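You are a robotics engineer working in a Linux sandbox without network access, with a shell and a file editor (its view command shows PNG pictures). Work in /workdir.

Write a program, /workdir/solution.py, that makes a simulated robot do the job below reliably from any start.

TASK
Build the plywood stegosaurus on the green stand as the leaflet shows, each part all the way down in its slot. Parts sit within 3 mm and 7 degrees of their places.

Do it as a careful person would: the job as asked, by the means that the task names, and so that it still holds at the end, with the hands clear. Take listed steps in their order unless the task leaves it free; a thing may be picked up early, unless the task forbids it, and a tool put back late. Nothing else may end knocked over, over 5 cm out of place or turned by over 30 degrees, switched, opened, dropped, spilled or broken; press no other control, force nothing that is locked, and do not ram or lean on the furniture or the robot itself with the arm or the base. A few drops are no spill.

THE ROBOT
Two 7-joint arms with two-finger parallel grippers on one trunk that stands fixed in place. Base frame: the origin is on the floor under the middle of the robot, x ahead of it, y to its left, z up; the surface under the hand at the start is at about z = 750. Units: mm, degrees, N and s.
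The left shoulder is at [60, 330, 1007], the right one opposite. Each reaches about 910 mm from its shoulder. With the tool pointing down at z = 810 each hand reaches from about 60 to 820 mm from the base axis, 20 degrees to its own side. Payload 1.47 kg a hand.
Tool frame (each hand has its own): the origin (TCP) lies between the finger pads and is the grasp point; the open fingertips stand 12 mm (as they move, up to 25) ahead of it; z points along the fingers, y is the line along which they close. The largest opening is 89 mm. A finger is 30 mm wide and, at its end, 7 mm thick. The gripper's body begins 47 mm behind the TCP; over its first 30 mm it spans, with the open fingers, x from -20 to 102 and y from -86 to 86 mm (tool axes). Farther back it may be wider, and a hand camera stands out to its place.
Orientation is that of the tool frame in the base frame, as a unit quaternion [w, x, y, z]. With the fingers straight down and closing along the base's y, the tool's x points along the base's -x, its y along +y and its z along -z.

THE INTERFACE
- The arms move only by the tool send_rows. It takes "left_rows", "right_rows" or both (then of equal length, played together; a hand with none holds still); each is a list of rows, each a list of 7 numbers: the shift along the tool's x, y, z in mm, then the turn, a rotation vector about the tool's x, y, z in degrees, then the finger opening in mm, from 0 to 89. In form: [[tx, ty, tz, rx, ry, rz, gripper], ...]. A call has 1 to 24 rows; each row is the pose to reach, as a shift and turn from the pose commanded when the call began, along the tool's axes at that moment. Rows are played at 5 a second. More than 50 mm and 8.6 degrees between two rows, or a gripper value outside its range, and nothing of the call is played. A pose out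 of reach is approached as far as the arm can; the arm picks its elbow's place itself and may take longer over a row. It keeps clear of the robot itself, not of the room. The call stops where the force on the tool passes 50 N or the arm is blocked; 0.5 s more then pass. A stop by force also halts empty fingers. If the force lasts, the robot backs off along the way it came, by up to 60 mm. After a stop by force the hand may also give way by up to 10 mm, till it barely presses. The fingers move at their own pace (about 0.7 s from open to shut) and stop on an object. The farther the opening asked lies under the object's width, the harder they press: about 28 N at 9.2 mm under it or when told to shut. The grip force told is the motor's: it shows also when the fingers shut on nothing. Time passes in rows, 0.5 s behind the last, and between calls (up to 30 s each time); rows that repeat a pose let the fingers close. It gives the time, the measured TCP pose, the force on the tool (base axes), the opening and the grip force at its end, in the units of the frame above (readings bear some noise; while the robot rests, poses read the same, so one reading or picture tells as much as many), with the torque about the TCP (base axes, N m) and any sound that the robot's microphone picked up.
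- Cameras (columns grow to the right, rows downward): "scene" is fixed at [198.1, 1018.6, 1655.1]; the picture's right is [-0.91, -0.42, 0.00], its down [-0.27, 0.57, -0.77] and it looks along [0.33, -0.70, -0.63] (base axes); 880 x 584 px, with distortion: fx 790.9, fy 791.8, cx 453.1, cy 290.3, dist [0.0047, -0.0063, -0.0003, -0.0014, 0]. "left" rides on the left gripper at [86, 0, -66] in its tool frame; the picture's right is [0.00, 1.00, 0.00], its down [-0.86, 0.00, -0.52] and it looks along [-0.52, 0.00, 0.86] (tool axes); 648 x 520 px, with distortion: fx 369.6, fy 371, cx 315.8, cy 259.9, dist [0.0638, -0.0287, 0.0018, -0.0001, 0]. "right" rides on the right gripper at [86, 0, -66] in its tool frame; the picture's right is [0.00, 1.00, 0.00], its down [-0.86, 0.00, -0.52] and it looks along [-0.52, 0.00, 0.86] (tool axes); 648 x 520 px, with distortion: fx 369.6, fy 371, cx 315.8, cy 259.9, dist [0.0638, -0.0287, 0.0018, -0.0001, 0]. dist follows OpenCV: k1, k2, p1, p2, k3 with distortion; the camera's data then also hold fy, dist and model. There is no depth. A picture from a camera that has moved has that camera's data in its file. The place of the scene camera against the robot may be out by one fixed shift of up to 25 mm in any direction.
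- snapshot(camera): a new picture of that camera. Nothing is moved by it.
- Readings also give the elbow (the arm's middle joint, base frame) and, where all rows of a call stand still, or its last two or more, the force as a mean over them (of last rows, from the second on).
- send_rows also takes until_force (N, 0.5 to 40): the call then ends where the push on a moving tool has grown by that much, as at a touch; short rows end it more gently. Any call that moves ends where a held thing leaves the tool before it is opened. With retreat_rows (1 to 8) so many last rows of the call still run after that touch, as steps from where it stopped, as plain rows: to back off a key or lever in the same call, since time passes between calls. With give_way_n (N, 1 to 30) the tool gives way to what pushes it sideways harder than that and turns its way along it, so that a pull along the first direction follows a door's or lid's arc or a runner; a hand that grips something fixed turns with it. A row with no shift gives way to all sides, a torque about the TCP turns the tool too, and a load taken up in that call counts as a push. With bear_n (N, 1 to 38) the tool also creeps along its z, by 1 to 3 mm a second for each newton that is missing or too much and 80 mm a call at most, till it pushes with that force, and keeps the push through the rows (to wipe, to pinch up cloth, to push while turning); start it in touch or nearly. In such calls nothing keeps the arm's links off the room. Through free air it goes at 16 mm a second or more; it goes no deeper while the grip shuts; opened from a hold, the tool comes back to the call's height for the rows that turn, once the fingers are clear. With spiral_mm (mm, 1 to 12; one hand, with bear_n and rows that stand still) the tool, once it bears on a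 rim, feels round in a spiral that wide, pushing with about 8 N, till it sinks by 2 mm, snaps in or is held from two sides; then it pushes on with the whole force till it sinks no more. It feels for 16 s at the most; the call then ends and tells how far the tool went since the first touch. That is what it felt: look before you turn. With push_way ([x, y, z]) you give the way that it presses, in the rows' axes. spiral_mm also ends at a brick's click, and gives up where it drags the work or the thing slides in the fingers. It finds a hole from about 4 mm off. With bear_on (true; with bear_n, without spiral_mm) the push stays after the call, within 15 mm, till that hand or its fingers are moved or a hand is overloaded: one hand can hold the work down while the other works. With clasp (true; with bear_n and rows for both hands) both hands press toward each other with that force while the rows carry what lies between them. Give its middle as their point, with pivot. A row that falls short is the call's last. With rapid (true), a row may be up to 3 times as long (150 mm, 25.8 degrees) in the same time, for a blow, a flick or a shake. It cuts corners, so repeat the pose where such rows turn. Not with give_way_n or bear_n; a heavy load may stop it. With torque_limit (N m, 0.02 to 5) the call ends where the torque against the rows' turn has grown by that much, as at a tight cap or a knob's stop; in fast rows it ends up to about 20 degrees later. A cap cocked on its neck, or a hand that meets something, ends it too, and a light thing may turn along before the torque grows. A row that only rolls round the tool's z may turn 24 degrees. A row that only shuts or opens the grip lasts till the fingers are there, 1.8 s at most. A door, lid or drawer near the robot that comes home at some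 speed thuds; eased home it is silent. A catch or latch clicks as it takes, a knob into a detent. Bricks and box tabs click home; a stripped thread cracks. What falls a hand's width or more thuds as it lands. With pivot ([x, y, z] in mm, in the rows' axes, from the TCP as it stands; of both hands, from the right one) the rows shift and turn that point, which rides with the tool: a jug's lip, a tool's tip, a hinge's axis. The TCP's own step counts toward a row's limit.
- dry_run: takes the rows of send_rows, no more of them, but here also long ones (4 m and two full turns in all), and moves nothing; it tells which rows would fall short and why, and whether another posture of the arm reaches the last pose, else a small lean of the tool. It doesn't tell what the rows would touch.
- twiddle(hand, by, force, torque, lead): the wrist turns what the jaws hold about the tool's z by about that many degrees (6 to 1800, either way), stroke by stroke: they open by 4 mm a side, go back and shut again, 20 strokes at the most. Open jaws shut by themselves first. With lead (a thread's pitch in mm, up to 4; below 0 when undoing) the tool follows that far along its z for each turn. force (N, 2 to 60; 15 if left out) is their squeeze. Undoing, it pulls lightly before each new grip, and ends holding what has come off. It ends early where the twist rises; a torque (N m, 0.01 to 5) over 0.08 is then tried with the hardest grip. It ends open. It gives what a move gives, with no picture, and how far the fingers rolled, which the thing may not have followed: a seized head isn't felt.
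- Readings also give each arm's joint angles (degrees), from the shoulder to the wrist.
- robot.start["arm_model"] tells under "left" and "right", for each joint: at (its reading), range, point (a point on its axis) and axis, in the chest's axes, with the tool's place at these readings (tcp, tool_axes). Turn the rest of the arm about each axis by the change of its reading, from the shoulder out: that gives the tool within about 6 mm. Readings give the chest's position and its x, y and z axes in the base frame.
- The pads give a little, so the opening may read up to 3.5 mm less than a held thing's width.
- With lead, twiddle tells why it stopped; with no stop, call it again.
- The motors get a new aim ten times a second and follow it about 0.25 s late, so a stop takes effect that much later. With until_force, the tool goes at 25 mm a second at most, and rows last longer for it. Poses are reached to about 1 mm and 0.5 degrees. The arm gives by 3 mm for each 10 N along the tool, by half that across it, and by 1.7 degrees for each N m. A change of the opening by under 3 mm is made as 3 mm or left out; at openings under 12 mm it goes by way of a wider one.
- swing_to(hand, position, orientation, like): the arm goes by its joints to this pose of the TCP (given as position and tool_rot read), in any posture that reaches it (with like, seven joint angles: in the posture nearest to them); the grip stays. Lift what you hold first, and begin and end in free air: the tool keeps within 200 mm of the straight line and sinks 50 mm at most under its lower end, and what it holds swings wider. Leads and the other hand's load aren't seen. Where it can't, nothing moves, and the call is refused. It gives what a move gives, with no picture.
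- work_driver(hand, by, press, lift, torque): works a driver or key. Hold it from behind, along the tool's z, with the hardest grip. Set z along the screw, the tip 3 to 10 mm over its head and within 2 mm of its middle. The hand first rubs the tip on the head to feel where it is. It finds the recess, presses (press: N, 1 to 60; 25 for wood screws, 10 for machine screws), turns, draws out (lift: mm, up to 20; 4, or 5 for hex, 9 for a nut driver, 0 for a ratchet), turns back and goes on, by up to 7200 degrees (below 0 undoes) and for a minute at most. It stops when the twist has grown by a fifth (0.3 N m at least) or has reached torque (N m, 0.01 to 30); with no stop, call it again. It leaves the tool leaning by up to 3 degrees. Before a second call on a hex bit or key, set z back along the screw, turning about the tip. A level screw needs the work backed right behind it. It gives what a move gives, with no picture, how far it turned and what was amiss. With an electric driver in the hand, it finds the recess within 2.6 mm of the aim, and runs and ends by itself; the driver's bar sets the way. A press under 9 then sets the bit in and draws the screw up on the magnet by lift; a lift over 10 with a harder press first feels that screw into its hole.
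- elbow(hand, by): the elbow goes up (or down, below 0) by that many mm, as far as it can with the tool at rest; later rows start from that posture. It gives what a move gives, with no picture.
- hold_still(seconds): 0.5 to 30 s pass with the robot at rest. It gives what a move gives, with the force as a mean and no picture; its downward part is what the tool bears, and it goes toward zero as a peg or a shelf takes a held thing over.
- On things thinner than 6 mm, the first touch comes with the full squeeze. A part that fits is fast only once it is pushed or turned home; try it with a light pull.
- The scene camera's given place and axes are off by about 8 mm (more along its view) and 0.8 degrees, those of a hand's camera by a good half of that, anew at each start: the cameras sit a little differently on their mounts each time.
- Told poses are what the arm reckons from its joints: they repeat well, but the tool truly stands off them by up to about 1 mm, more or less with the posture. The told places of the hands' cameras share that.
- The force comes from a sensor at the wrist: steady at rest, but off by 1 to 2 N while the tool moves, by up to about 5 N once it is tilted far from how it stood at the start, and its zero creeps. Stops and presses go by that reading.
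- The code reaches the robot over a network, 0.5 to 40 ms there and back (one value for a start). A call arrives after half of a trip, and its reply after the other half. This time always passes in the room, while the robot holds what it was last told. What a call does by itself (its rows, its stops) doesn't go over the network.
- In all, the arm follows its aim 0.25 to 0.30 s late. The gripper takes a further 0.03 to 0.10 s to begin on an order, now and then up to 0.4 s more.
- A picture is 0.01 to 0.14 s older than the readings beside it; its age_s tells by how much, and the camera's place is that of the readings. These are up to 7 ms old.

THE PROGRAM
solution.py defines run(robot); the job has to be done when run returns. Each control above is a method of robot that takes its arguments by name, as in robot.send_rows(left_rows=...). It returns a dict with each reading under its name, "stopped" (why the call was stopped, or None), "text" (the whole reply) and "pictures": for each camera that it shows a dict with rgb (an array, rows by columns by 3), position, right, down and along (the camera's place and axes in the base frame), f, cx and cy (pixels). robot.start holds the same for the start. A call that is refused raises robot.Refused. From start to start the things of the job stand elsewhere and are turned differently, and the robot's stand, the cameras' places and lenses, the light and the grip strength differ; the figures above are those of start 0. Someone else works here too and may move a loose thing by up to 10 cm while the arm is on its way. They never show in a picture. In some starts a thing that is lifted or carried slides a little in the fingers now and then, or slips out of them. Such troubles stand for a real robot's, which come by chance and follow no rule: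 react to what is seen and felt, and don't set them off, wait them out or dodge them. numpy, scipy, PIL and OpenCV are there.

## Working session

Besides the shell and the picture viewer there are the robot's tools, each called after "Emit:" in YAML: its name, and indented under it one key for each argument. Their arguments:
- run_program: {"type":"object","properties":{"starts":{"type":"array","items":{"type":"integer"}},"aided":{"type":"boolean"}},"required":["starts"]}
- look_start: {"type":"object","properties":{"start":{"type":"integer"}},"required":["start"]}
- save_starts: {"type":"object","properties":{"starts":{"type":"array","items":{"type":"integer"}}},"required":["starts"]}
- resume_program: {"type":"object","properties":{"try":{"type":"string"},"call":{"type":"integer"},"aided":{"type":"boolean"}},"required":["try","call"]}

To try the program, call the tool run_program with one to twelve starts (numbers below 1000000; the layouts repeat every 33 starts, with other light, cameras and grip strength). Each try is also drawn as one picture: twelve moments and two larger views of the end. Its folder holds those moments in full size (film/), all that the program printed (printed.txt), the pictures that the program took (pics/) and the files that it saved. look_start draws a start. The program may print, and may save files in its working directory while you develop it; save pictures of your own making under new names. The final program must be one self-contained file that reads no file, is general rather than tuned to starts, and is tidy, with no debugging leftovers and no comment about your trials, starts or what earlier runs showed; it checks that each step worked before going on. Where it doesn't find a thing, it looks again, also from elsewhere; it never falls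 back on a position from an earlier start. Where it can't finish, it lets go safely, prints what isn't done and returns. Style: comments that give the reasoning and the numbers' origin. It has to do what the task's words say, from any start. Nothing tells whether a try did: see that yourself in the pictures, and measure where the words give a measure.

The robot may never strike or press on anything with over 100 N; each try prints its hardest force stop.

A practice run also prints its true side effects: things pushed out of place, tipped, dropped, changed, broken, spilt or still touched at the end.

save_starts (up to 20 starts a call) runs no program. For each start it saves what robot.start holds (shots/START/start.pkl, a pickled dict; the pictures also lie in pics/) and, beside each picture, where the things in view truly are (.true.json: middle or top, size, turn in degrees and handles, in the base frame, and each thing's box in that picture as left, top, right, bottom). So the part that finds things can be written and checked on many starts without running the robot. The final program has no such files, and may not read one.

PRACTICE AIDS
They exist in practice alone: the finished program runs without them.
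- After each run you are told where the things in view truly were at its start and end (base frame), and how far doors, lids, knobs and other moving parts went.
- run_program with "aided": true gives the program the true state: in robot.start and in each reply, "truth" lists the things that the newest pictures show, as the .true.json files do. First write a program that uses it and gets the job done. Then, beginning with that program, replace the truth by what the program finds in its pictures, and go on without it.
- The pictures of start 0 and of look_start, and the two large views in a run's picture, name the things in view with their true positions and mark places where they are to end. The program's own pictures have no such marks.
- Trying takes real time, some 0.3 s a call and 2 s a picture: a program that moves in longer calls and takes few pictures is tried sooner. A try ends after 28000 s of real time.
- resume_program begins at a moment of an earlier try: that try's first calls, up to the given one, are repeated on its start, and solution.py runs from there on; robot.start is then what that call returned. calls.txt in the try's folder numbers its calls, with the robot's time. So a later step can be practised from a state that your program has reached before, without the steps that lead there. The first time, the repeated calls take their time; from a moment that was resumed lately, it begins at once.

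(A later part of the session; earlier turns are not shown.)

```bash
cd /workdir && cat src/75_building.py src/80_run.py src/60_stand.py
```

```text
# ----------------------------------------------------------------------------------------------
# Setting a part in. The hand's own camera sees it edge on, the other hand's sees its face.
# ----------------------------------------------------------------------------------------------

# How far above its seat a part first meets its slot. Ribs and rings reach it with their cheeks.
ENGAGED = {"hind leg": 11, "foreleg": 11, "backbone": 29, "skull": 16}
CAUGHT = 6  # this near to its seat, any part is at least 3 mm into its slot both ways
# A slot takes a part that is about 1 mm off, and the hand comes to rest within about half of that.
DITHERS = ((0, 0), (0, 0.8), (0, -0.8), (0.9, 0), (-0.9, 0))
PECKS = (3.5, 3.5, 5, 7)  # N, round by round; in motion the force reads up to 2 N wrong


def seat_error(part, seat):
    """How far a part is from its seat, in mm and degrees."""
    return distance(ways_round(part, part.local, seat)[0], part.local)


def release_height(bench, arm, seat):
    """How near to this seat the part can be brought as it is held, or None if not near enough.

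    The slots are half a millimetre wider than the plywood, so a part sinks the rest by itself.
    """
    part = arm.held
    tool, space = seat @ inverse(part.local), seat_space(bench, arm, part, seat)
    if abs(part.local[1, 1]) < 0.9 or not can_lower(arm, tool):
        return None
    return next((height for height in (0.3, 1.5, 3, 5) if space.to_things(shift(z=height) @ tool, 5) > 0.8), None)


def turn_to_suit(bench, arm, seat):
    """Whether the held part can be set in; one that fits either way round is counted as it suits."""
    part = arm.held
    choices = [(release_height(bench, arm, put), put) for put in ways_round(part, part.pose, seat)]
    choices = [choice for choice in choices if choice[0] is not None]
    if choices:
        part.local = part.local @ inverse(min(choices, key=lambda choice: choice[0])[1]) @ seat
    return bool(choices)


def watch(bench, arm, seat):
    """The other hand's view of the held part's face, as it will hang over its seat."""
    part, other = arm.held, arm.other
    lower = part.dots[np.abs(part.dots[:, 0]) < 25] if part.name == "backbone" else part.dots
    points = carry(seat @ shift(z=30), lower[lower[:, 2] < np.median(lower[:, 2])][::3])
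    aways = (330, 380) if part.name == "backbone" else (260, 300, 350)
    choices = face_on(other, seat, aways, (30, 40, 50), (20, 40, 60))
    view = bench.look_at(other, points, choices)
    if view:
        return view

    # The holding arm bars the way, so it steps back till the other one is in place.
    poses = list(itertools.islice(bench.viewpoints(other, points, choices), 5))
    station, reserved, arm.reserved = arm.pose, arm.reserved, []
    if not bench.view_from(other, lambda: poses):
        raise Failed(f"the {other.side} hand gets no view of the {part.name}'s slot")
    other.reserve()
    bench.go(arm, station)
    arm.reserved = reserved
    return other.look()


def spine_stages(model, seat):
    """The backbone's way down, as pairs of poses against its seat.

    A leg can lean by 3 degrees in its holes, which puts its notch 5 mm off. So the backbone goes
    tail first onto the hind leg, takes that along to reach the foreleg, and then rights them both.
    """
    def onto(name, x, depth, tilt):
        leg = next(body for body in model if body.name == name)
        floor = carry(inverse(seat) @ leg.local, (0, 0, HALF_OUTLINES[name][-1][1]))
        mouth = np.interp(x, SPINE[:, 0], SPINE[:, 2])
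        return shift(floor[0], 0, notch_floor(x) - depth) @ turn(y=-tilt) @ shift(-x, 0, -mouth)

    return [(onto("hind leg", -LEGS_AT, -17, 3), onto("hind leg", -LEGS_AT, 5.5, 3)),
            (onto("foreleg", LEGS_AT, -3.3, 3), onto("foreleg", LEGS_AT, 5.5, 0)),
            (shift(z=9.5), shift(z=CAUGHT))]


class Fitting:
    """One try at setting the held part in its seat on a support."""

    def __init__(self, bench, arm, support, seat):
        self.bench, self.arm, self.part, self.support, self.seat = bench, arm, arm.held, support, seat
        self.model, self.engaged = bench.family(bench.stand), ENGAGED.get(arm.held.name, 27)
        self.error = np.eye(4)  # where the arm is told to be, against where it is seen to be
        joints = self.model[1:] if self.part.name == "backbone" else support.lineage()[:-1]
        self.loose = {bench.stand: on_table(2, 0.5), **dict.fromkeys(joints, IN_SLOT)}

    @property
    def goal(self):
        return self.support.pose @ self.seat

    def tool_for(self, pose):
        """Where to send the tool to have the part in this pose against its seat."""
        return self.error @ self.goal @ pose @ inverse(self.part.local)

    def over(self, height):
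        return self.tool_for(shift(z=height))

    def carry_out(self):
        """Bring the part over its seat, line it up by sight, lower it and let go."""
        arm, hover = self.arm, self.engaged + 4
        top = max(carry(body.pose, body.corners)[:, 2].max() for body in self.model)
        clear = max(top - self.goal[2, 3], self.engaged) + 15
        self.bench.go(arm, self.over(clear))
        arm.reserve(self.over(0), self.over(clear / 2), self.over(clear + 60))
        self.measure(watch(self.bench, arm, self.goal))
        arm.move(self.over(clear))
        arm.move(self.over(hover), speed=100)
        for force in PECKS:
            self.measure(arm.other.look(), arm.look())
            if distance(arm.pose, self.over(hover))[0] < 2.5 and self.lower(force):
                return self.release()
            arm.move(self.over(hover), speed=20)
        arm.move(self.over(clear), speed=100)
        raise Failed(f"the {self.part.name} doesn't go into its slot")

    def measure(self, *views):
        """Fit the model and the held part to these views; the holding hand's own one comes last."""
        if not self.bench.check(self.bench.stand, views[0], slack=4):
            raise Failed("the stand had to be found anew")
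        if not fit_held(self.arm, views, self.bench.things, self.model, self.loose):
            raise Failed(f"the {self.part.name} doesn't show in the hand")
        self.height = release_height(self.bench, self.arm, self.goal)
        if self.height is None:
            raise Failed(f"the {self.part.name} has slid too far in the fingers")
        if views[-1].mount is self.arm.mount:
            self.error = views[-1].told @ inverse(views[-1].tool.local)

    def lower(self, force):
        """Whether the part goes down to its seat, and is then seen to be there."""
        arm, stages = self.arm, [(shift(z=self.engaged + 3), shift(z=CAUGHT))]
        if self.part.name == "backbone":
            stages = spine_stages(self.model, self.seat)
        if not all(self.peck(start, end, force) for start, end in stages):
            return False
        level = self.over(self.height)[2, 3]
        for push in (5, 8, 12):  # straight down from where the slot has led it
            arm.move(shift(z=level - arm.pose[2, 3]) @ arm.pose, speed=12, until_force=push)
            if arm.pose[2, 3] < level + 1.2:
                break
        self.measure(arm.other.look(), arm.look())
        return arm.pose[2, 3] < level + 3 and distance(inverse(self.error) @ self.part.pose, self.goal)[0] < 7

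    def peck(self, start, end, force):
        """Ease the part from one pose to the other; where it lands on a rim, try a little beside.

        The touch is light and the way back slow, as a part that jams would lift the model with it.
        """
        for aside in DITHERS:
            first, last = (self.tool_for(shift(*aside) @ pose) for pose in (start, end))
            self.arm.move(first, speed=20)
            through = self.arm.move(last, speed=8, until_force=force) or self.arm.pose[2, 3] < last[2, 3] + 1
            if through and not self.tipped():
                return True
            self.arm.move(first, speed=15)
        return False

    def tipped(self):
        """Beyond the legs, 0.5 N on a rim tips the backbone. That can't be felt, but it shows."""
        if self.support.name != "backbone" or abs(self.seat[0, 3]) < LEGS_AT:
            return False
        view, before = self.arm.other.look(), self.goal
        fit = Fit([view], self.model, self.bench.things, {view.tool: VIEW_LEEWAY, self.support: (3, 1, 5, 1, 3, 1)},
                  (12, 6, 3, 2))
        dip = before[2, 3] - self.goal[2, 3]
        fit.undo()
        return dip > 1.5

    def release(self):
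        """Let go, draw back, and measure where the part has come to rest."""
        arm, part = self.arm, self.part
        arm.let_go().put(self.goal, self.support)
        arm.tried, arm.other.tried = [], []
        arm.set_fingers(thickness(part) + WAY_OUT)
        arm.move(shift(z=45) @ arm.pose, speed=80)
        views = [arm.other.look(), arm.look()]
        free = {**self.loose, **{view.tool: VIEW_LEEWAY for view in views}, part: JUST_SET}
        if Fit(views, self.model + [part], self.bench.things, free, (10, 6, 3, 2)).matched(part) < 0.35:
            self.bench.lose(part)
            raise Failed(f"the {part.name} isn't in its slot")


# ----------------------------------------------------------------------------------------------
# The job
# ----------------------------------------------------------------------------------------------

ROUNDS, ATTEMPTS = 5, 4


def prepare(bench):
    """Find everything, and bring the stand to where both hands can work on it."""
    views = bench.survey([bench.stand, *bench.racks.values()])
    bench.calibrate(views)
    bench.leaflet = locate_leaflet(bench.racks["holder"], views, bench.things)
    bench.parts[-1].local = bench.racks["plate rack"].pose @ shift(0, -80, 8)
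    with contextlib.suppress(Failed):  # for now the skull is only sought to keep clear of it
        search(bench, bench.parts[-1])
    bring_stand(bench)
    bench.calibrate(bench.calibration_views())


def assign(bench):
    """The leaflet's steps, each as a part of the kit, the body that it goes on and its seat there."""
    spare, steps = list(bench.parts), []
    for kind, on, seat in leaflet_steps():
        part = next(part for part in spare if part.name == kind)
        spare.remove(part)
        steps.append((part, bench.stand if on is None else steps[on][0], seat))
    return steps


def is_home(part, support, seat):
    """Within 3 mm and 7 degrees is asked; the rest is a margin for the measurement."""
    apart, askew = seat_error(part, seat)
    return part.parent is support and apart < 2.2 and askew < 5.5


def fit_part(bench, part, support, seat):
    """One step of the leaflet. Whatever goes wrong, the part is looked for and tried again."""
    for _ in range(ATTEMPTS):
        try:
            arm = bench.holder(part) or take(bench, part, support.pose @ seat)
            if not turn_to_suit(bench, arm, support.pose @ seat):
                arm = hand_over(bench, arm, support.pose @ seat)
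            if turn_to_suit(bench, arm, support.pose @ seat):
                Fitting(bench, arm, support, seat).carry_out()
            if is_home(part, support, seat):
                return
        except Failed as trouble:
            print(f"{trouble}; trying again")
        finally:
            for arm in bench.arms.values():
                arm.reserved = []
    raise Failed(f"the {part.name} hasn't gone into its place")


def inspect(bench):
    """Measure the whole model from its four corners; a part that doesn't show there is lost."""
    stand, views = bench.stand, []
    for x, bearing in ((-110, 125), (-110, -125), (70, 55), (70, -55)):
        points = carry(stand.pose, [(x + along, 0, 110) for along in (-70, 0, 70)])
        choices = [(away, heading(stand.pose) + bearing + off, elevation, 180)
                   for elevation in (35, 45, 55) for away in (300, 260) for off in (0, 15, -15, 30, -30)]
        looks = (bench.look_at(arm, points, choices) for arm in bench.nearest_arms(points[1]))
        views += itertools.islice(filter(None, looks), 1)
    if not bench.check(stand, views[-1] if views else None):
        raise Failed("the stand had to be found anew")
    parts = bench.family(stand)[1:]
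    free = {stand: on_table(2, 0.5), **{view.tool: VIEW_LEEWAY for view in views}, **dict.fromkeys(parts, IN_SLOT)}
    for part in list(filter(Fit(views, bench.family(stand), bench.things, free, (6, 3, 2)).lacks, parts)):
        bench.lose(part)


@contextlib.contextmanager
def reported(robot):
    """Tell of a trouble and go on."""
    try:
        yield
    except (Failed, robot.Refused) as trouble:
        print(trouble)


def empty_hands(robot, bench):
    for arm in bench.arms.values():
        with reported(robot):
            if arm.held:
                lay_down(bench, arm)


def build(robot, bench, steps):
    """Go through the steps in their order and inspect the result, till it is right or rounds run out."""
    for _ in range(ROUNDS):
        with reported(robot):
            for step in steps:
                if not is_home(*step):
                    fit_part(bench, *step)
        empty_hands(robot, bench)
        with reported(robot):
            inspect(bench)
            if all(is_home(*step) for step in steps):
                return


def run(robot):
    bench = Bench(robot)
    steps = assign(bench)
    with reported(robot):
        prepare(bench)
        build(robot, bench, steps)
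    for arm in bench.arms.values():
        with reported(robot):
            go_to_rest(arm, bench.obstacles)
    missing = [part.name for part, support, seat in steps if not is_home(part, support, seat)]
    print(f"Not in place: {', '.join(missing)}" if missing else "The stegosaurus is built.")


# ----------------------------------------------------------------------------------------------
# Bringing the stand into reach. Each rack is in reach of one arm only, so the stand has to be where
# both can work on it: crosswise in front of the robot. At 110 mm it is too wide to grip; it is pushed.
# ----------------------------------------------------------------------------------------------

WORK_X, WORK_Y, WORK_HEADING = 440.0, 30.0, -90.0
NEAREST_X = 310.0  # the table's edge is at 280 at the most
RUN_UP = 12.0


def stand_pushes():
    """Each push as the hand's pose in the stand's frame and the stand's motion per mm.

    The open fingers touch at two points 96 mm apart, so the stand keeps square with the hand.
    That holds for straight pushes, and for turns about a point 170 mm from its middle.
    """
    hand = shift(z=4 + finger_lead(WIDE_OPEN)) @ DOWN
    for half in (0, 180):
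        side, end = turn(z=half + 90), turn(z=half)
        for slant in (0, 20, -20):
            yield side @ shift(x=-70) @ hand, np.r_[(side @ turn(z=slant))[:2, 0], 0]
        yield end @ shift(x=-143) @ hand, np.r_[end[:2, 0], 0]
        for way in (1, -1):
            yield side @ shift(-70, -52 * way) @ hand, np.r_[side[:2, 0], way * np.degrees(1 / 170)]


def pushed(motion, length):
    """Where the stand gets to, in its own frame, after that many mm."""
    angle = motion[2] * length
    chord = length * np.sinc(angle / 360)
    return turn(z=angle / 2) @ shift(*(motion[:2] * chord)) @ turn(z=angle / 2)


def stand_room(pose, dots):
    """The distance from the stand's rim (a box with corners of radius 30) to the nearest dot."""
    out = np.maximum(np.abs(carry(inverse(pose), dots)[:, :2]) - (105, 25), 0)
    return np.linalg.norm(out, axis=1).min() - 30


def work_place(dots):
    """The free place nearest to the best one, with room round it for head and tail too."""
    def demerit(offset):
        pose = shift(WORK_X + offset[0], WORK_Y + offset[1], TABLE) @ turn(z=WORK_HEADING)
        room = min(stand_room(pose @ shift(x), dots) for x in (-100, 0, 40))
        return np.hypot(*offset) + 10 * max(40 - room, 0), pose
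    return min(map(demerit, itertools.product(range(-60, 61, 20), range(-60, 101, 20))),
               key=lambda result: result[0])[1]


def plan_push(bench, stand, goal, others):
    """The first push of a short series that takes the stand to the goal: the arm and its poses.

    A best-first search; a push is checked only when its turn comes, as checking is the slow part.
    """
    dots = np.vstack([carry(body.pose, body.dots) for body in others])
    dots = dots[dots[:, 2] < TABLE + 60]
    spaces = [Space(arm, others).opened(WIDE_OPEN) for arm in bench.arms.values()]
    rim, ends = bench.stand.slabs[0].corners(), [(-135, 0, 0), (135, 0, 0)]
    pushes = list(itertools.product(stand_pushes(), (12, 25, 50, 90, 140, 200)))

    def remaining(pose):
        return (np.linalg.norm(pose[:2, 3] - goal[:2, 3])
                + 2.5 * abs(wrap(heading(pose) - heading(goal))))

    def carry_out(pose, hand, motion, length):
        way = [pose @ pushed(motion, mm) for mm in np.linspace(0, length, length // 25 + 2)]
        # Neither other things nor the table's edge may come too near, or nearer than they are.
        rooms = np.array([(stand_room(at, dots) - 10, carry(at, rim)[:, 0].min() - NEAREST_X) for at in way])
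        if (rooms < np.minimum(rooms[0] - 2, 0)).any():
            return None
        nearer = sorted(spaces, key=lambda space: np.linalg.norm(space.arm.chain.shoulder - (pose @ hand)[:3, 3]))
        for space, half in itertools.product(nearer, (0, 180)):
            poses = [at @ turn(z=half) for at in [pose @ hand @ shift(x=RUN_UP)] + [at @ hand for at in way]]
            joints = None
            for at in [shift(z=60) @ poses[0]] + poses:
                joints = space.arm.chain.solve(at, joints) if space.to_things(at) > 3.5 else None
                if joints is None:
                    break
            else:
                return space.arm, poses
        return None

    queue, seen, order = [(0, 0, 0, stand, None, None)], set(), itertools.count(1)
    while queue and len(seen) < 600:
        _, _, spent, pose, push, first = heapq.heappop(queue)
        after = pose @ pushed(push[0][1], push[1]) if push else pose
        cell = (*np.rint(after[:2, 3] / 15), round(heading(after) / 5))
        step = cell not in seen and (push is None or carry_out(pose, *push[0], push[1]))
        if not step:
            continue
        seen.add(cell)
        first = first or (push and step)
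        if push and remaining(after) < 18:
            return first
        for (hand, motion), length in pushes:
            cost = spent + 45 + remaining(after @ pushed(motion, length))
            heapq.heappush(queue, (cost, next(order), spent + 45, after, ((hand, motion), length), first))
    return None


def sight_stand(bench, arms, slack):
    """Look where the stand is now, with the first of these arms that gets a view of it."""
    rim = carry(bench.stand.pose, [(x, y, 20) for x, y in bench.stand.slabs[0].outline])
    choices = [(away, bearing, elevation, 180) for away, elevation in ((330, 70), (400, 80))
               for bearing in (0, 60, -60, 120, -120)]
    views = (bench.look_at(arm, rim, choices) for arm in arms)
    return bench.check(bench.stand, next(filter(None, views), None), slack)


def bring_stand(bench):
    """Push, look and plan anew, till the stand is within 22 mm and 6 degrees of the work place."""
    stand = bench.stand
    for _ in range(20):
        others = [body for body in bench.obstacles if stand not in body.lineage()]
        goal = work_place(np.vstack([carry(body.pose, body.dots) for body in others]))
        apart, askew = distance(stand.pose, goal)
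        if apart < 22 and askew < 6:
            return
        push = plan_push(bench, stand.pose, goal, others)
        if push is None:
            break
        arm, poses = push
        bench.go(arm.other, resting_pose(arm.other))
        bench.go(arm, shift(z=60) @ poses[0])
        # The hand rises as it pushes: pads that bear down on the stand's side wedge it to the table.
        if arm.move(poses[0], until_force=8):
            rises = np.linspace(0, 8, len(poses) - 1)
            arm.move(*(shift(z=rise) @ pose for rise, pose in zip(rises, poses[1:])), until_force=30)
            reached = arm.pose @ inverse(poses[1]) @ stand.pose
            stand.put(shift(*reached[:2, 3], TABLE) @ turn(z=heading(reached)))
            arm.move(arm.pose @ inverse(poses[1]) @ poses[0])
        arm.move(shift(z=60) @ arm.pose)
        sight_stand(bench, (arm, arm.other), slack=10)
    if apart > 100 or askew > 20:
        raise Failed("the stand can't be brought into reach of both hands")
```

```bash
cd /workdir && cat src/30_vision.py src/40_arm.py
```

```text
# ----------------------------------------------------------------------------------------------
# Vision: the edges of the shapes are laid over a picture and shifted till they match it
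# ----------------------------------------------------------------------------------------------

# Log colours are compared as brightness and two hues. Hue counts threefold: shade leaves it alone.
TONES = np.array([[1 / 3, 1 / 3, 1 / 3], [2.1, 0.0, -2.1], [-1.2, 2.4, -1.2]]).T
UPRIGHT_SHADE = 0.65  # an upright face is this much darker (log) than a level one ...
SHADE_RANGE = 0.5  # ... give or take this, by where the light comes from
EDGE_NOISE = 1.0  # px; generous, since the errors of neighbouring samples go together
GAMMA = 2.2


def camera_pose(picture):
    return from_axes(picture["position"], [picture[axis] for axis in ("right", "down", "along")])


class View:
    """A hand camera's picture, freed of distortion, with the frames that it hangs on.

    told is the tool's pose by the arm's own reckoning, tool where the fit finds it to have been,
    mount the camera on it, and hands are the bodies of the robot that may hide something.
    """

    def __init__(self, picture, told, mount):
        self.told, self.tool, self.mount, self.hands = told, Body("tool", local=told), mount, []
        self.focal = np.array([picture["f"], picture.get("fy", picture["f"])], float)
        self.centre = np.array([picture["cx"], picture["cy"]], float)
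        lens = np.array([[self.focal[0], 0, self.centre[0]], [0, self.focal[1], self.centre[1]],
                         [0, 0, 1]])
        self.size = np.array(picture["rgb"].shape[1::-1])
        maps = cv2.initUndistortRectifyMap(lens, np.array(picture.get("dist", [0.0] * 5), float),
                                           None, lens, tuple(self.size), cv2.CV_32FC1)
        self.rgb = cv2.remap(picture["rgb"], *maps, cv2.INTER_CUBIC, borderMode=cv2.BORDER_REPLICATE)
        self.valid = ((maps[0] > 4) & (maps[0] < self.size[0] - 5)
                      & (maps[1] > 4) & (maps[1] < self.size[1] - 5))

    def enter(self):
        """The camera's pose; one mount serves all views of an arm, so it is hung on this one."""
        self.mount.parent = self.tool
        return self.mount.pose

    def tones(self):
        """The picture as brightness and hues; the offset keeps the grain of dark places down."""
        return cv2.blur(np.log(self.rgb.astype(np.float32) + 8) @ TONES.astype(np.float32), (3, 3))

    def pixels(self, seen):
        """Where points in the camera's frame show."""
        return seen[..., :2] / np.maximum(seen[..., 2:], 1.0) * self.focal + self.centre

    def project(self, points):
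        return self.pixels(carry(inverse(self.enter()), points))

    def rays(self, pixels):
        flat = (pixels - self.centre) / self.focal
        return unit(np.c_[flat, np.ones(len(flat))]) @ self.enter()[:3, :3].T

    def shows(self, pixels):
        whole = np.clip(np.rint(pixels), 0, self.size - 1).astype(int)
        return self.valid[whole[..., 1], whole[..., 0]]


def sample(image, pixels):
    pixels = pixels.astype(np.float32)
    return cv2.remap(image, pixels[..., 0], pixels[..., 1], cv2.INTER_LINEAR,
                     borderMode=cv2.BORDER_REPLICATE)


def lit_as_seen(view, tones, pixels, surfaces):
    """Expected tones, with each surface as bright as the picture shows most of it to be.

    In the shade, plywood may be lighter or darker than its rim or the rack behind it.
    """
    if tones.size:
        excess = sample(view.tones, pixels)[..., 0] - tones[..., 0]
        excess -= np.median(excess)
        for surface in np.unique(surfaces):
            on = surfaces == surface
            tones[on, 0] += np.clip(np.median(excess[on]), -SHADE_RANGE, SHADE_RANGE) * on.sum() / (on.sum() + 1)
    return tones


class Edges:
    """Points along the edges of some bodies that a view should show, with the step in colour."""

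    def __init__(self, view, bodies, scene, spacing=4.0):
        self.view, self.bodies = view, list(bodies)
        camera = view.enter()
        owner, local, tangent = self.spread(camera, spacing)
        self.owner, self.local = owner, local
        seen = self.seen()
        pixels = view.pixels(seen)
        across = unit((view.pixels(seen + 0.1 * tangent) - pixels)[:, ::-1] * (1, -1))
        keep = np.flatnonzero((seen[:, 2] > 30) & view.shows(pixels))

        # Seven rays a point: is it hidden, and how far does one even surface show on each side?
        offsets = np.array([-3.0, -1.7, -0.7, 0.0, 0.7, 1.7, 3.0])
        probes = pixels[keep, None] + offsets[:, None] * across[keep, None]
        others = [body for body in scene if body not in self.bodies]
        far, met, paint, normal = cast(camera[:3, 3], view.rays(probes.reshape(-1, 2)),
                                       self.bodies + others + view.hands)
        far, met, paint, upright = (a.reshape(-1, 7) for a in (far, met, paint, 1 - np.clip(normal[:, 2], 0, 1)))
        tone = (LOG_PAINTS[paint] - UPRIGHT_SHADE * upright[..., None]) @ TONES
        even, wide = (np.abs(tone[:, pair] - tone[:, [2, 4]]).max((1, 2)) < 0.12 for pair in ([1, 5], [0, 6]))
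        depth = np.linalg.norm(seen[keep], axis=1)
        good = ((far[:, 3] > depth - 0.5) & (far[:, [2, 4]].min(1) < depth + 8) & even
                & (paint != PAINT["hand"]).all(1))
        sides = np.flatnonzero(good)[:, None], np.where(wide[good, None], (0, 6), (1, 5))
        surfaces = (met * len(PAINTS) + paint) * 3 + np.rint(2 * upright)
        step = np.diff(lit_as_seen(view, tone[sides], probes[sides], surfaces[sides]), axis=1)[:, 0]
        clear = np.linalg.norm(step, axis=1) > 0.22
        keep, self.step = keep[good][clear], step[clear]
        self.owner, self.local, self.across = owner[keep], local[keep], across[keep]
        # A faint edge may be lost in a shadow, and a close neighbour blurs into it.
        self.trust = np.minimum(np.linalg.norm(self.step, axis=1) / 0.6, 1) * np.where(wide[good][clear], 1, 0.5)
        self.found = self.strength = None

    def spread(self, camera, spacing):
        """Points so many pixels apart along all edges: their body, place on it and direction."""
        owners, places, tangents = [np.zeros(0, int)], [np.zeros((0, 3))], [np.zeros((0, 3))]
        for number, body in enumerate(self.bodies):
            for slab in body.slabs:
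                frame = inverse(camera) @ body.pose @ slab.frame
                starts, ends = slab.edges_facing(inverse(frame)[:3, 3])
                a, b = carry(frame, starts), carry(frame, ends)
                length = np.linalg.norm(self.view.pixels(b) - self.view.pixels(a), axis=1)
                length = np.clip(length, 1e-6, 1000)
                counts = np.where(length > 4, np.ceil((length - 3.9) / spacing), 0).astype(int)
                edge = np.repeat(np.arange(len(counts)), counts)
                index = np.arange(len(edge)) - np.repeat(np.cumsum(counts) - counts, counts)
                share = 0.5 + (index - (counts[edge] - 1) / 2) * spacing / length[edge]
                owners.append(np.full(len(edge), number))
                places.append(carry(slab.frame, starts[edge] + (ends - starts)[edge] * share[:, None]))
                tangents.append(unit(b - a)[edge])
        return np.concatenate(owners), np.vstack(places), np.vstack(tangents)

    def seen(self):
        """The points in the camera's frame, with the bodies where they are now thought to be."""
        back = inverse(self.view.enter())
        poses = np.array([back @ body.pose for body in self.bodies])[self.owner]
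        return np.einsum("nij,nj->ni", poses[:, :3, :3], self.local) + poses[:, :3, 3]

    def likeness(self, steps):
        """0 to 1: how well measured colour steps (..., point, 3) agree with the expected ones."""
        size = np.linalg.norm(self.step, axis=1)
        along = np.maximum((steps * self.step).sum(-1) / size, 0)
        agreement = along ** 2 / ((steps ** 2).sum(-1) + 1e-4)
        return agreement * np.tanh(along / (0.5 * size))

    def search(self, reach):
        """Look up to so many pixels across each edge for the best matching colour step."""
        self.strength, self.found = np.zeros(len(self.owner)), np.zeros((len(self.owner), 2))
        if not len(self.owner):
            return
        pixels = self.view.pixels(self.seen())
        offsets = np.arange(-reach - 4, reach + 4.1, 0.5)
        line = pixels + offsets[:, None, None] * self.across
        along = self.across[:, ::-1] * (1, -1)
        image = self.view.rgb.astype(np.float32)
        strip = sum(sample(image, line + k * along) for k in (-1.2, 0, 1.2)) / 3
        tones = np.log(strip + 8) @ TONES
        likeness = self.likeness(tones[8:] - tones[:-8])[4:-4]

        # The edge lies where the light changes fastest from the one colour to the other.
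        light = cv2.GaussianBlur((strip / 255) ** GAMMA, (1, 7), 1.2)
        change = unit(light[8:] - light[:-8])[4:-4]
        slope = light[2:] - light[:-2]
        before, here, after = ((slope[7 + k:len(slope) - 7 + k] * change).sum(-1) for k in (-1, 0, 1))
        offsets = offsets[8:-8]
        merit = likeness * (here >= before) * (here > after) * (here > 0)
        best = (merit * (1 - 0.4 * (offsets[:, None] / reach) ** 2)).argmax(0), np.arange(len(pixels))
        bend = np.minimum(before[best] + after[best] - 2 * here[best], -1e-9)
        offset = offsets[best[0]] + 0.5 * np.clip((before[best] - after[best]) / (2 * bend), -1, 1)
        self.found = pixels + offset[:, None] * self.across
        self.strength = np.where(merit[best] > 0.2, merit[best], 0.0)

    def misses(self):
        return ((self.view.pixels(self.seen()) - self.found) * self.across).sum(1)

    def slopes(self, frame):
        """How the misses change with a small step (mm, degrees) of a frame, in its own axes."""
        seen, camera = self.seen(), self.view.enter()
        moved = np.array([frame in body.lineage() for body in self.bodies], float)[self.owner]
        moved -= frame in self.view.mount.lineage()
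        scaled = self.across * self.view.focal / seen[:, 2:]
        push = np.c_[scaled, -(scaled * seen[:, :2]).sum(1) / seen[:, 2]] * moved[:, None]
        into = inverse(frame.pose) @ camera
        push = push @ into[:3, :3].T
        return np.c_[push, np.radians(np.cross(carry(into, seen), push))]


class Fit:
    """Moves the free frames till the bodies' edges match the views.

    free maps each frame to how far it may be off (three shifts and three turns in its own axes,
    0 for none). The search across the edges narrows from round to round, by reaches (px).
    """

    def __init__(self, views, bodies, scene, free, reaches=(8, 4, 2), spacing=4.0):
        self.frames = list(free)
        self.before = [frame.local.copy() for frame in self.frames]
        self.leeway = np.maximum(np.concatenate([free[frame] for frame in self.frames] + [[]]), 1e-4)
        for reach in reaches:
            self.edges = [Edges(view, bodies, scene, spacing) for view in views]
            for edges in self.edges:
                edges.search(reach)
            for width in (0.6, 0.4, 0.3, 0.25) if self.frames else ():
                self.improve(max(width * reach, 0.6))

    def improve(self, width):
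        """One Gauss-Newton step; edge points that miss by much more than width (px) drop out."""
        offsets = [to_step(inverse(old) @ frame.local) for old, frame in zip(self.before, self.frames)]
        self.normal = np.diag(self.leeway ** -2.0)
        pull = self.normal @ np.concatenate(offsets)
        for edges in self.edges:
            misses = edges.misses()
            weight = edges.strength * edges.trust / (1 + (misses / width) ** 2) ** 2 / EDGE_NOISE ** 2
            slopes = np.hstack([edges.slopes(frame) for frame in self.frames])
            self.normal += slopes.T @ (slopes * weight[:, None])
            pull += slopes.T @ (weight * misses)
        steps = -np.linalg.solve(self.normal, pull).reshape(-1, 6)
        for frame, step in zip(self.frames, steps):
            frame.local = frame.local @ from_step(step)

    def count(self, body=None, tolerance=1.2):
        """How many edge points (of one body, or of all) were found in place, and how many should be."""
        found = total = 0.0
        for edges in self.edges:
            weight = edges.trust * (edges.owner == edges.bodies.index(body) if body else 1)
            found += weight @ ((edges.strength > 0) & (np.abs(edges.misses()) < tolerance))
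            total += weight.sum()
        return found, total

    def matched(self, body=None, tolerance=1.2):
        """The share that was found; a few points alone make a low share."""
        found, total = self.count(body, tolerance)
        return found / (total + 8)

    def lacks(self, body):
        """Whether a body isn't there, though enough of it would be in view to tell."""
        return self.count(body)[1] > 30 and self.matched(body) < 0.33

    def undo(self):
        for frame, old in zip(self.frames, self.before):
            frame.local = old.copy()


# ----------------------------------------------------------------------------------------------
# The arms
# ----------------------------------------------------------------------------------------------

DOWN = turn(y=180)  # the tool pointing down, its camera on the side of the robot
WIDE_OPEN = 89.0
ROWS_PER_SECOND, ROWS_PER_CALL = 5, 24
STRETCH = 641.0  # shoulder to wrist; 649 with a straight elbow, which the arm never quite makes
JOINT_MARGIN = 8.0


class Failed(Exception):
    """A step that didn't work out."""


class Chain:
    """An arm's joints, after robot.start["arm_model"]: for planning what it can reach."""

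    def __init__(self, model, chest):
        self.at, self.limits = np.array(model["at"]), np.array(model["range"])
        self.points = carry(chest, model["point"])
        self.axes = unit(model["axis"]) @ chest[:3, :3].T
        self.tool = chest @ from_axes(model["tcp"], model["tool_axes"])
        self.shoulder = self.points[0]

    def forward(self, joints):
        """The tool's pose, and a point on each joint's axis and its direction."""
        moved, points, axes = np.eye(4), np.empty((7, 3)), np.empty((7, 3))
        for k, angle in enumerate(np.radians(joints - self.at)):
            axes[k] = moved[:3, :3] @ self.axes[k]
            points[k] = moved[:3, :3] @ self.points[k] + moved[:3, 3]
            joint = np.eye(4)
            joint[:3, :3] = cv2.Rodrigues(self.axes[k] * angle)[0]
            joint[:3, 3] = self.points[k] - joint[:3, :3] @ self.points[k]
            moved = moved @ joint
        return moved @ self.tool, points, axes

    def solve(self, pose, seed=None):
        """Joint angles for a pose, or None. The third joint stays put, which keeps the elbow up."""
        if np.linalg.norm(carry(pose, (0, 0, -247)) - self.shoulder) > STRETCH + 80:
            return None
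        joints = self.rough(pose) if seed is None else np.array(seed, float)
        used = [0, 1, 3, 4, 5, 6]
        for _ in range(40):
            tool, points, axes = self.forward(joints)
            twist = cv2.Rodrigues(pose[:3, :3] @ tool[:3, :3].T)[0].ravel()
            miss = np.r_[pose[:3, 3] - tool[:3, 3], 300 * twist]
            if np.abs(miss).max() < 0.3:
                break
            slopes = np.c_[np.cross(axes, tool[:3, 3] - points), 300 * axes][used].T
            step = np.degrees(np.linalg.solve(slopes.T @ slopes + 60 * np.eye(6), slopes.T @ miss))
            joints[used] += step * min(1.0, 25 / np.abs(step).max())
        else:
            return None
        if seed is None:
            joints = wrap(joints)
        bent = np.linalg.norm(points[4] - self.shoulder) < STRETCH
        return joints if bent and self.ease(joints) > JOINT_MARGIN else None

    def ease(self, joints):
        """Degrees to the nearest joint limit, or to a straight wrist, at which the arm loses a freedom."""
        return min(*(joints - self.limits[:, 0]), *(self.limits[:, 1] - joints), abs(joints[5]) - 5)

    def rough(self, pose):
        """A half bent arm that faces the pose, with its last joint turned about right."""
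        joints = np.array([0.0, 10.0, 0.0, 110.0, 0.0, 80.0, 0.0])
        now = self.forward(joints)[0][:3, 3] - self.shoulder
        goal = carry(pose, (0, 0, -200)) - self.shoulder
        joints[0] = self.axes[0, 2] * wrap(np.degrees(np.arctan2(goal[1], goal[0])
                                                      - np.arctan2(now[1], now[0])))
        tool, _, axes = self.forward(joints)
        joints[6] = np.degrees(np.arctan2(np.cross(tool[:3, 0], pose[:3, 0]) @ axes[6],
                                          tool[:3, 0] @ pose[:3, 0]))
        return joints


def finger_lead(gap):
    """How far the fingertips stand ahead of the TCP; measured by touching the table."""
    return np.interp(gap, [0, 16, 40, 65, 89], [24.5, 25.4, 24.4, 20.3, 12.2])


def hand_boxes(gap):
    """The hand as boxes in the tool's frame (x, y and z from and to), from pictures of it."""
    tip, inner = finger_lead(gap), gap / 2
    boxes = [(36, 113, -14, 14, -128, -64),  # camera
             (-58, -30, -14, 14, -121, -81),  # socket at the back
             (-31, 31, -53, 53, -90, -45), (-38, 38, -53, 53, -185, -90)]  # housing
    for x, near, far, back, front in ((15, inner, inner + 7, tip - 42, tip),  # pad
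                                      (9, inner, inner + 14, tip - 50, tip - 10),
                                      (16, inner, inner + 26, -50, tip - 40),  # links
                                      (8, inner, 53 + 0.4 * gap, -90, -29 - 0.15 * gap)):
        boxes += [(-x, x, near, far, back, front), (-x, x, -far, -near, back, front)]
    return np.array(boxes, float)


def between(a, b, reach, angle):
    """Poses along the straight way from a to b, at most reach mm and angle degrees apart."""
    step = to_step(inverse(a) @ b)
    count = max(np.linalg.norm(step[:3]) / reach, np.linalg.norm(step[3:]) / angle, 1)
    count = int(np.ceil(count - 1e-6))
    return [a @ from_step(step * k / count) for k in range(1, count + 1)]


class Arm:
    """One arm with its gripper and camera."""

    def __init__(self, robot, side):
        self.robot, self.side, self.other, self.held = robot, side, None, None
        start = robot.start
        chest = from_axes(start["chest position"], start["chest axes"])
        self.chain = Chain(start["arm_model"][side], chest)
        self.tool = Body("tool")  # what a held part rides on
        self.opening = WIDE_OPEN  # as asked; self.gap is as read
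        self.reserved = []  # poses, with their joints, that the other arm is to keep clear of
        self.tried = []  # poses at which it has gone for the present part, to try others next
        self.read(start)
        self.mount = Body("mount", local=inverse(self.pose) @ camera_pose(start["pictures"][side]))

    def read(self, reply):
        w, *vector = reply[self.side + "_tool_rot"]
        self.pose = shift(*reply[self.side + "_position"])
        self.pose[:3, :3] = Rotation.from_quat([*vector, w]).as_matrix()
        self.tool.local = self.pose
        self.joints = np.array(reply[self.side + "_joint angles"], float)
        self.gap = reply[self.side + "_finger_gap"]
        self.force = np.array(reply[self.side + "_contact_force"], float)
        self.stopped = reply.get("stopped")
        if self.held and self.gap < 1.0:
            part = self.let_go()
            raise Failed(f"the {part.name} slipped out of the fingers")

    def hold(self, part, grip):
        self.held, part.parent, part.local = part, self.tool, inverse(grip)

    def let_go(self):
        """The held part stays behind where it is now, on nothing known."""
        part, self.held = self.held, None
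        part.put(part.pose)
        return part

    def reserve(self, *poses):
        """Stay where you are, with room to go to these poses."""
        stations = [(pose, self.chain.solve(pose, self.joints)) for pose in poses]
        self.reserved = [(self.pose, self.joints)] + [each for each in stations if each[1] is not None]

    def play(self, poses, **options):
        """Play these poses as rows. They count from the measured pose, so errors don't add up."""
        for first in range(0, len(poses), ROWS_PER_CALL):
            back = inverse(self.pose)
            rows = [[*map(float, to_step(back @ pose)), float(self.opening)]
                    for pose in poses[first:first + ROWS_PER_CALL]]
            self.read(self.robot.send_rows(**{self.side + "_rows": rows}, **options))
            if self.stopped or distance(self.pose, poses[first + len(rows) - 1])[0] > 8:
                return False
        return True

    def move(self, *corners, speed=200.0, **options):
        """Go straight from corner to corner, at this speed in mm/s."""
        poses, reach = [], speed / ROWS_PER_SECOND
        for a, b in zip([self.pose, *corners], corners):
            if not np.allclose(a, b):
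                poses += between(a, b, reach, min(7.5, reach / 2))
        return self.play(poses, **options)

    def set_fingers(self, opening):
        if opening != self.opening:
            self.opening = opening
            self.play([self.pose])

    def swing(self, pose, joints):
        """Go by the joints. The robot refuses a wide swing, so that is made in two halves."""
        x, y, z, w = Rotation.from_matrix(pose[:3, :3]).as_quat()
        try:
            self.read(self.robot.swing_to(hand=self.side, position=pose[:3, 3].tolist(),
                                          orientation=[w, x, y, z], like=joints.tolist()))
        except self.robot.Refused:
            half = (self.joints + joints) / 2
            return (np.abs(joints - half).max() > 8 and self.swing(self.chain.forward(half)[0], half)
                    and self.swing(pose, joints))
        return not self.stopped

    def look(self):
        """A picture, once the arm has come to rest."""
        self.read(self.robot.hold_still(seconds=0.5))
        picture = self.robot.snapshot(camera=self.side)["pictures"][self.side]
        view = View(picture, self.pose, self.mount)
        view.hands = [self.shape(view.tool, own=True), self.other.shape(Body("tool", local=self.other.pose))]
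        return view

    def shape(self, tool, own=False):
        """The hand as a body, 1 mm too large all round: nothing is measured next to its image."""
        boxes = hand_boxes(self.gap)[1 if own else 0:] + (-1, 1, -1, 1, -1, 1)
        return Body("hand", [box(*sides, "hand") for sides in boxes], tool)

    def aimed(self, target, away, bearing, elevation, roll=0.0):
        """The tool's pose that puts the camera so far from the target, and so high in that bearing."""
        camera = (shift(*target) @ turn(z=bearing) @ turn(y=90 - elevation) @ shift(z=away)
                  @ turn(x=180) @ turn(z=roll - 90))
        return camera @ inverse(self.mount.local)
```

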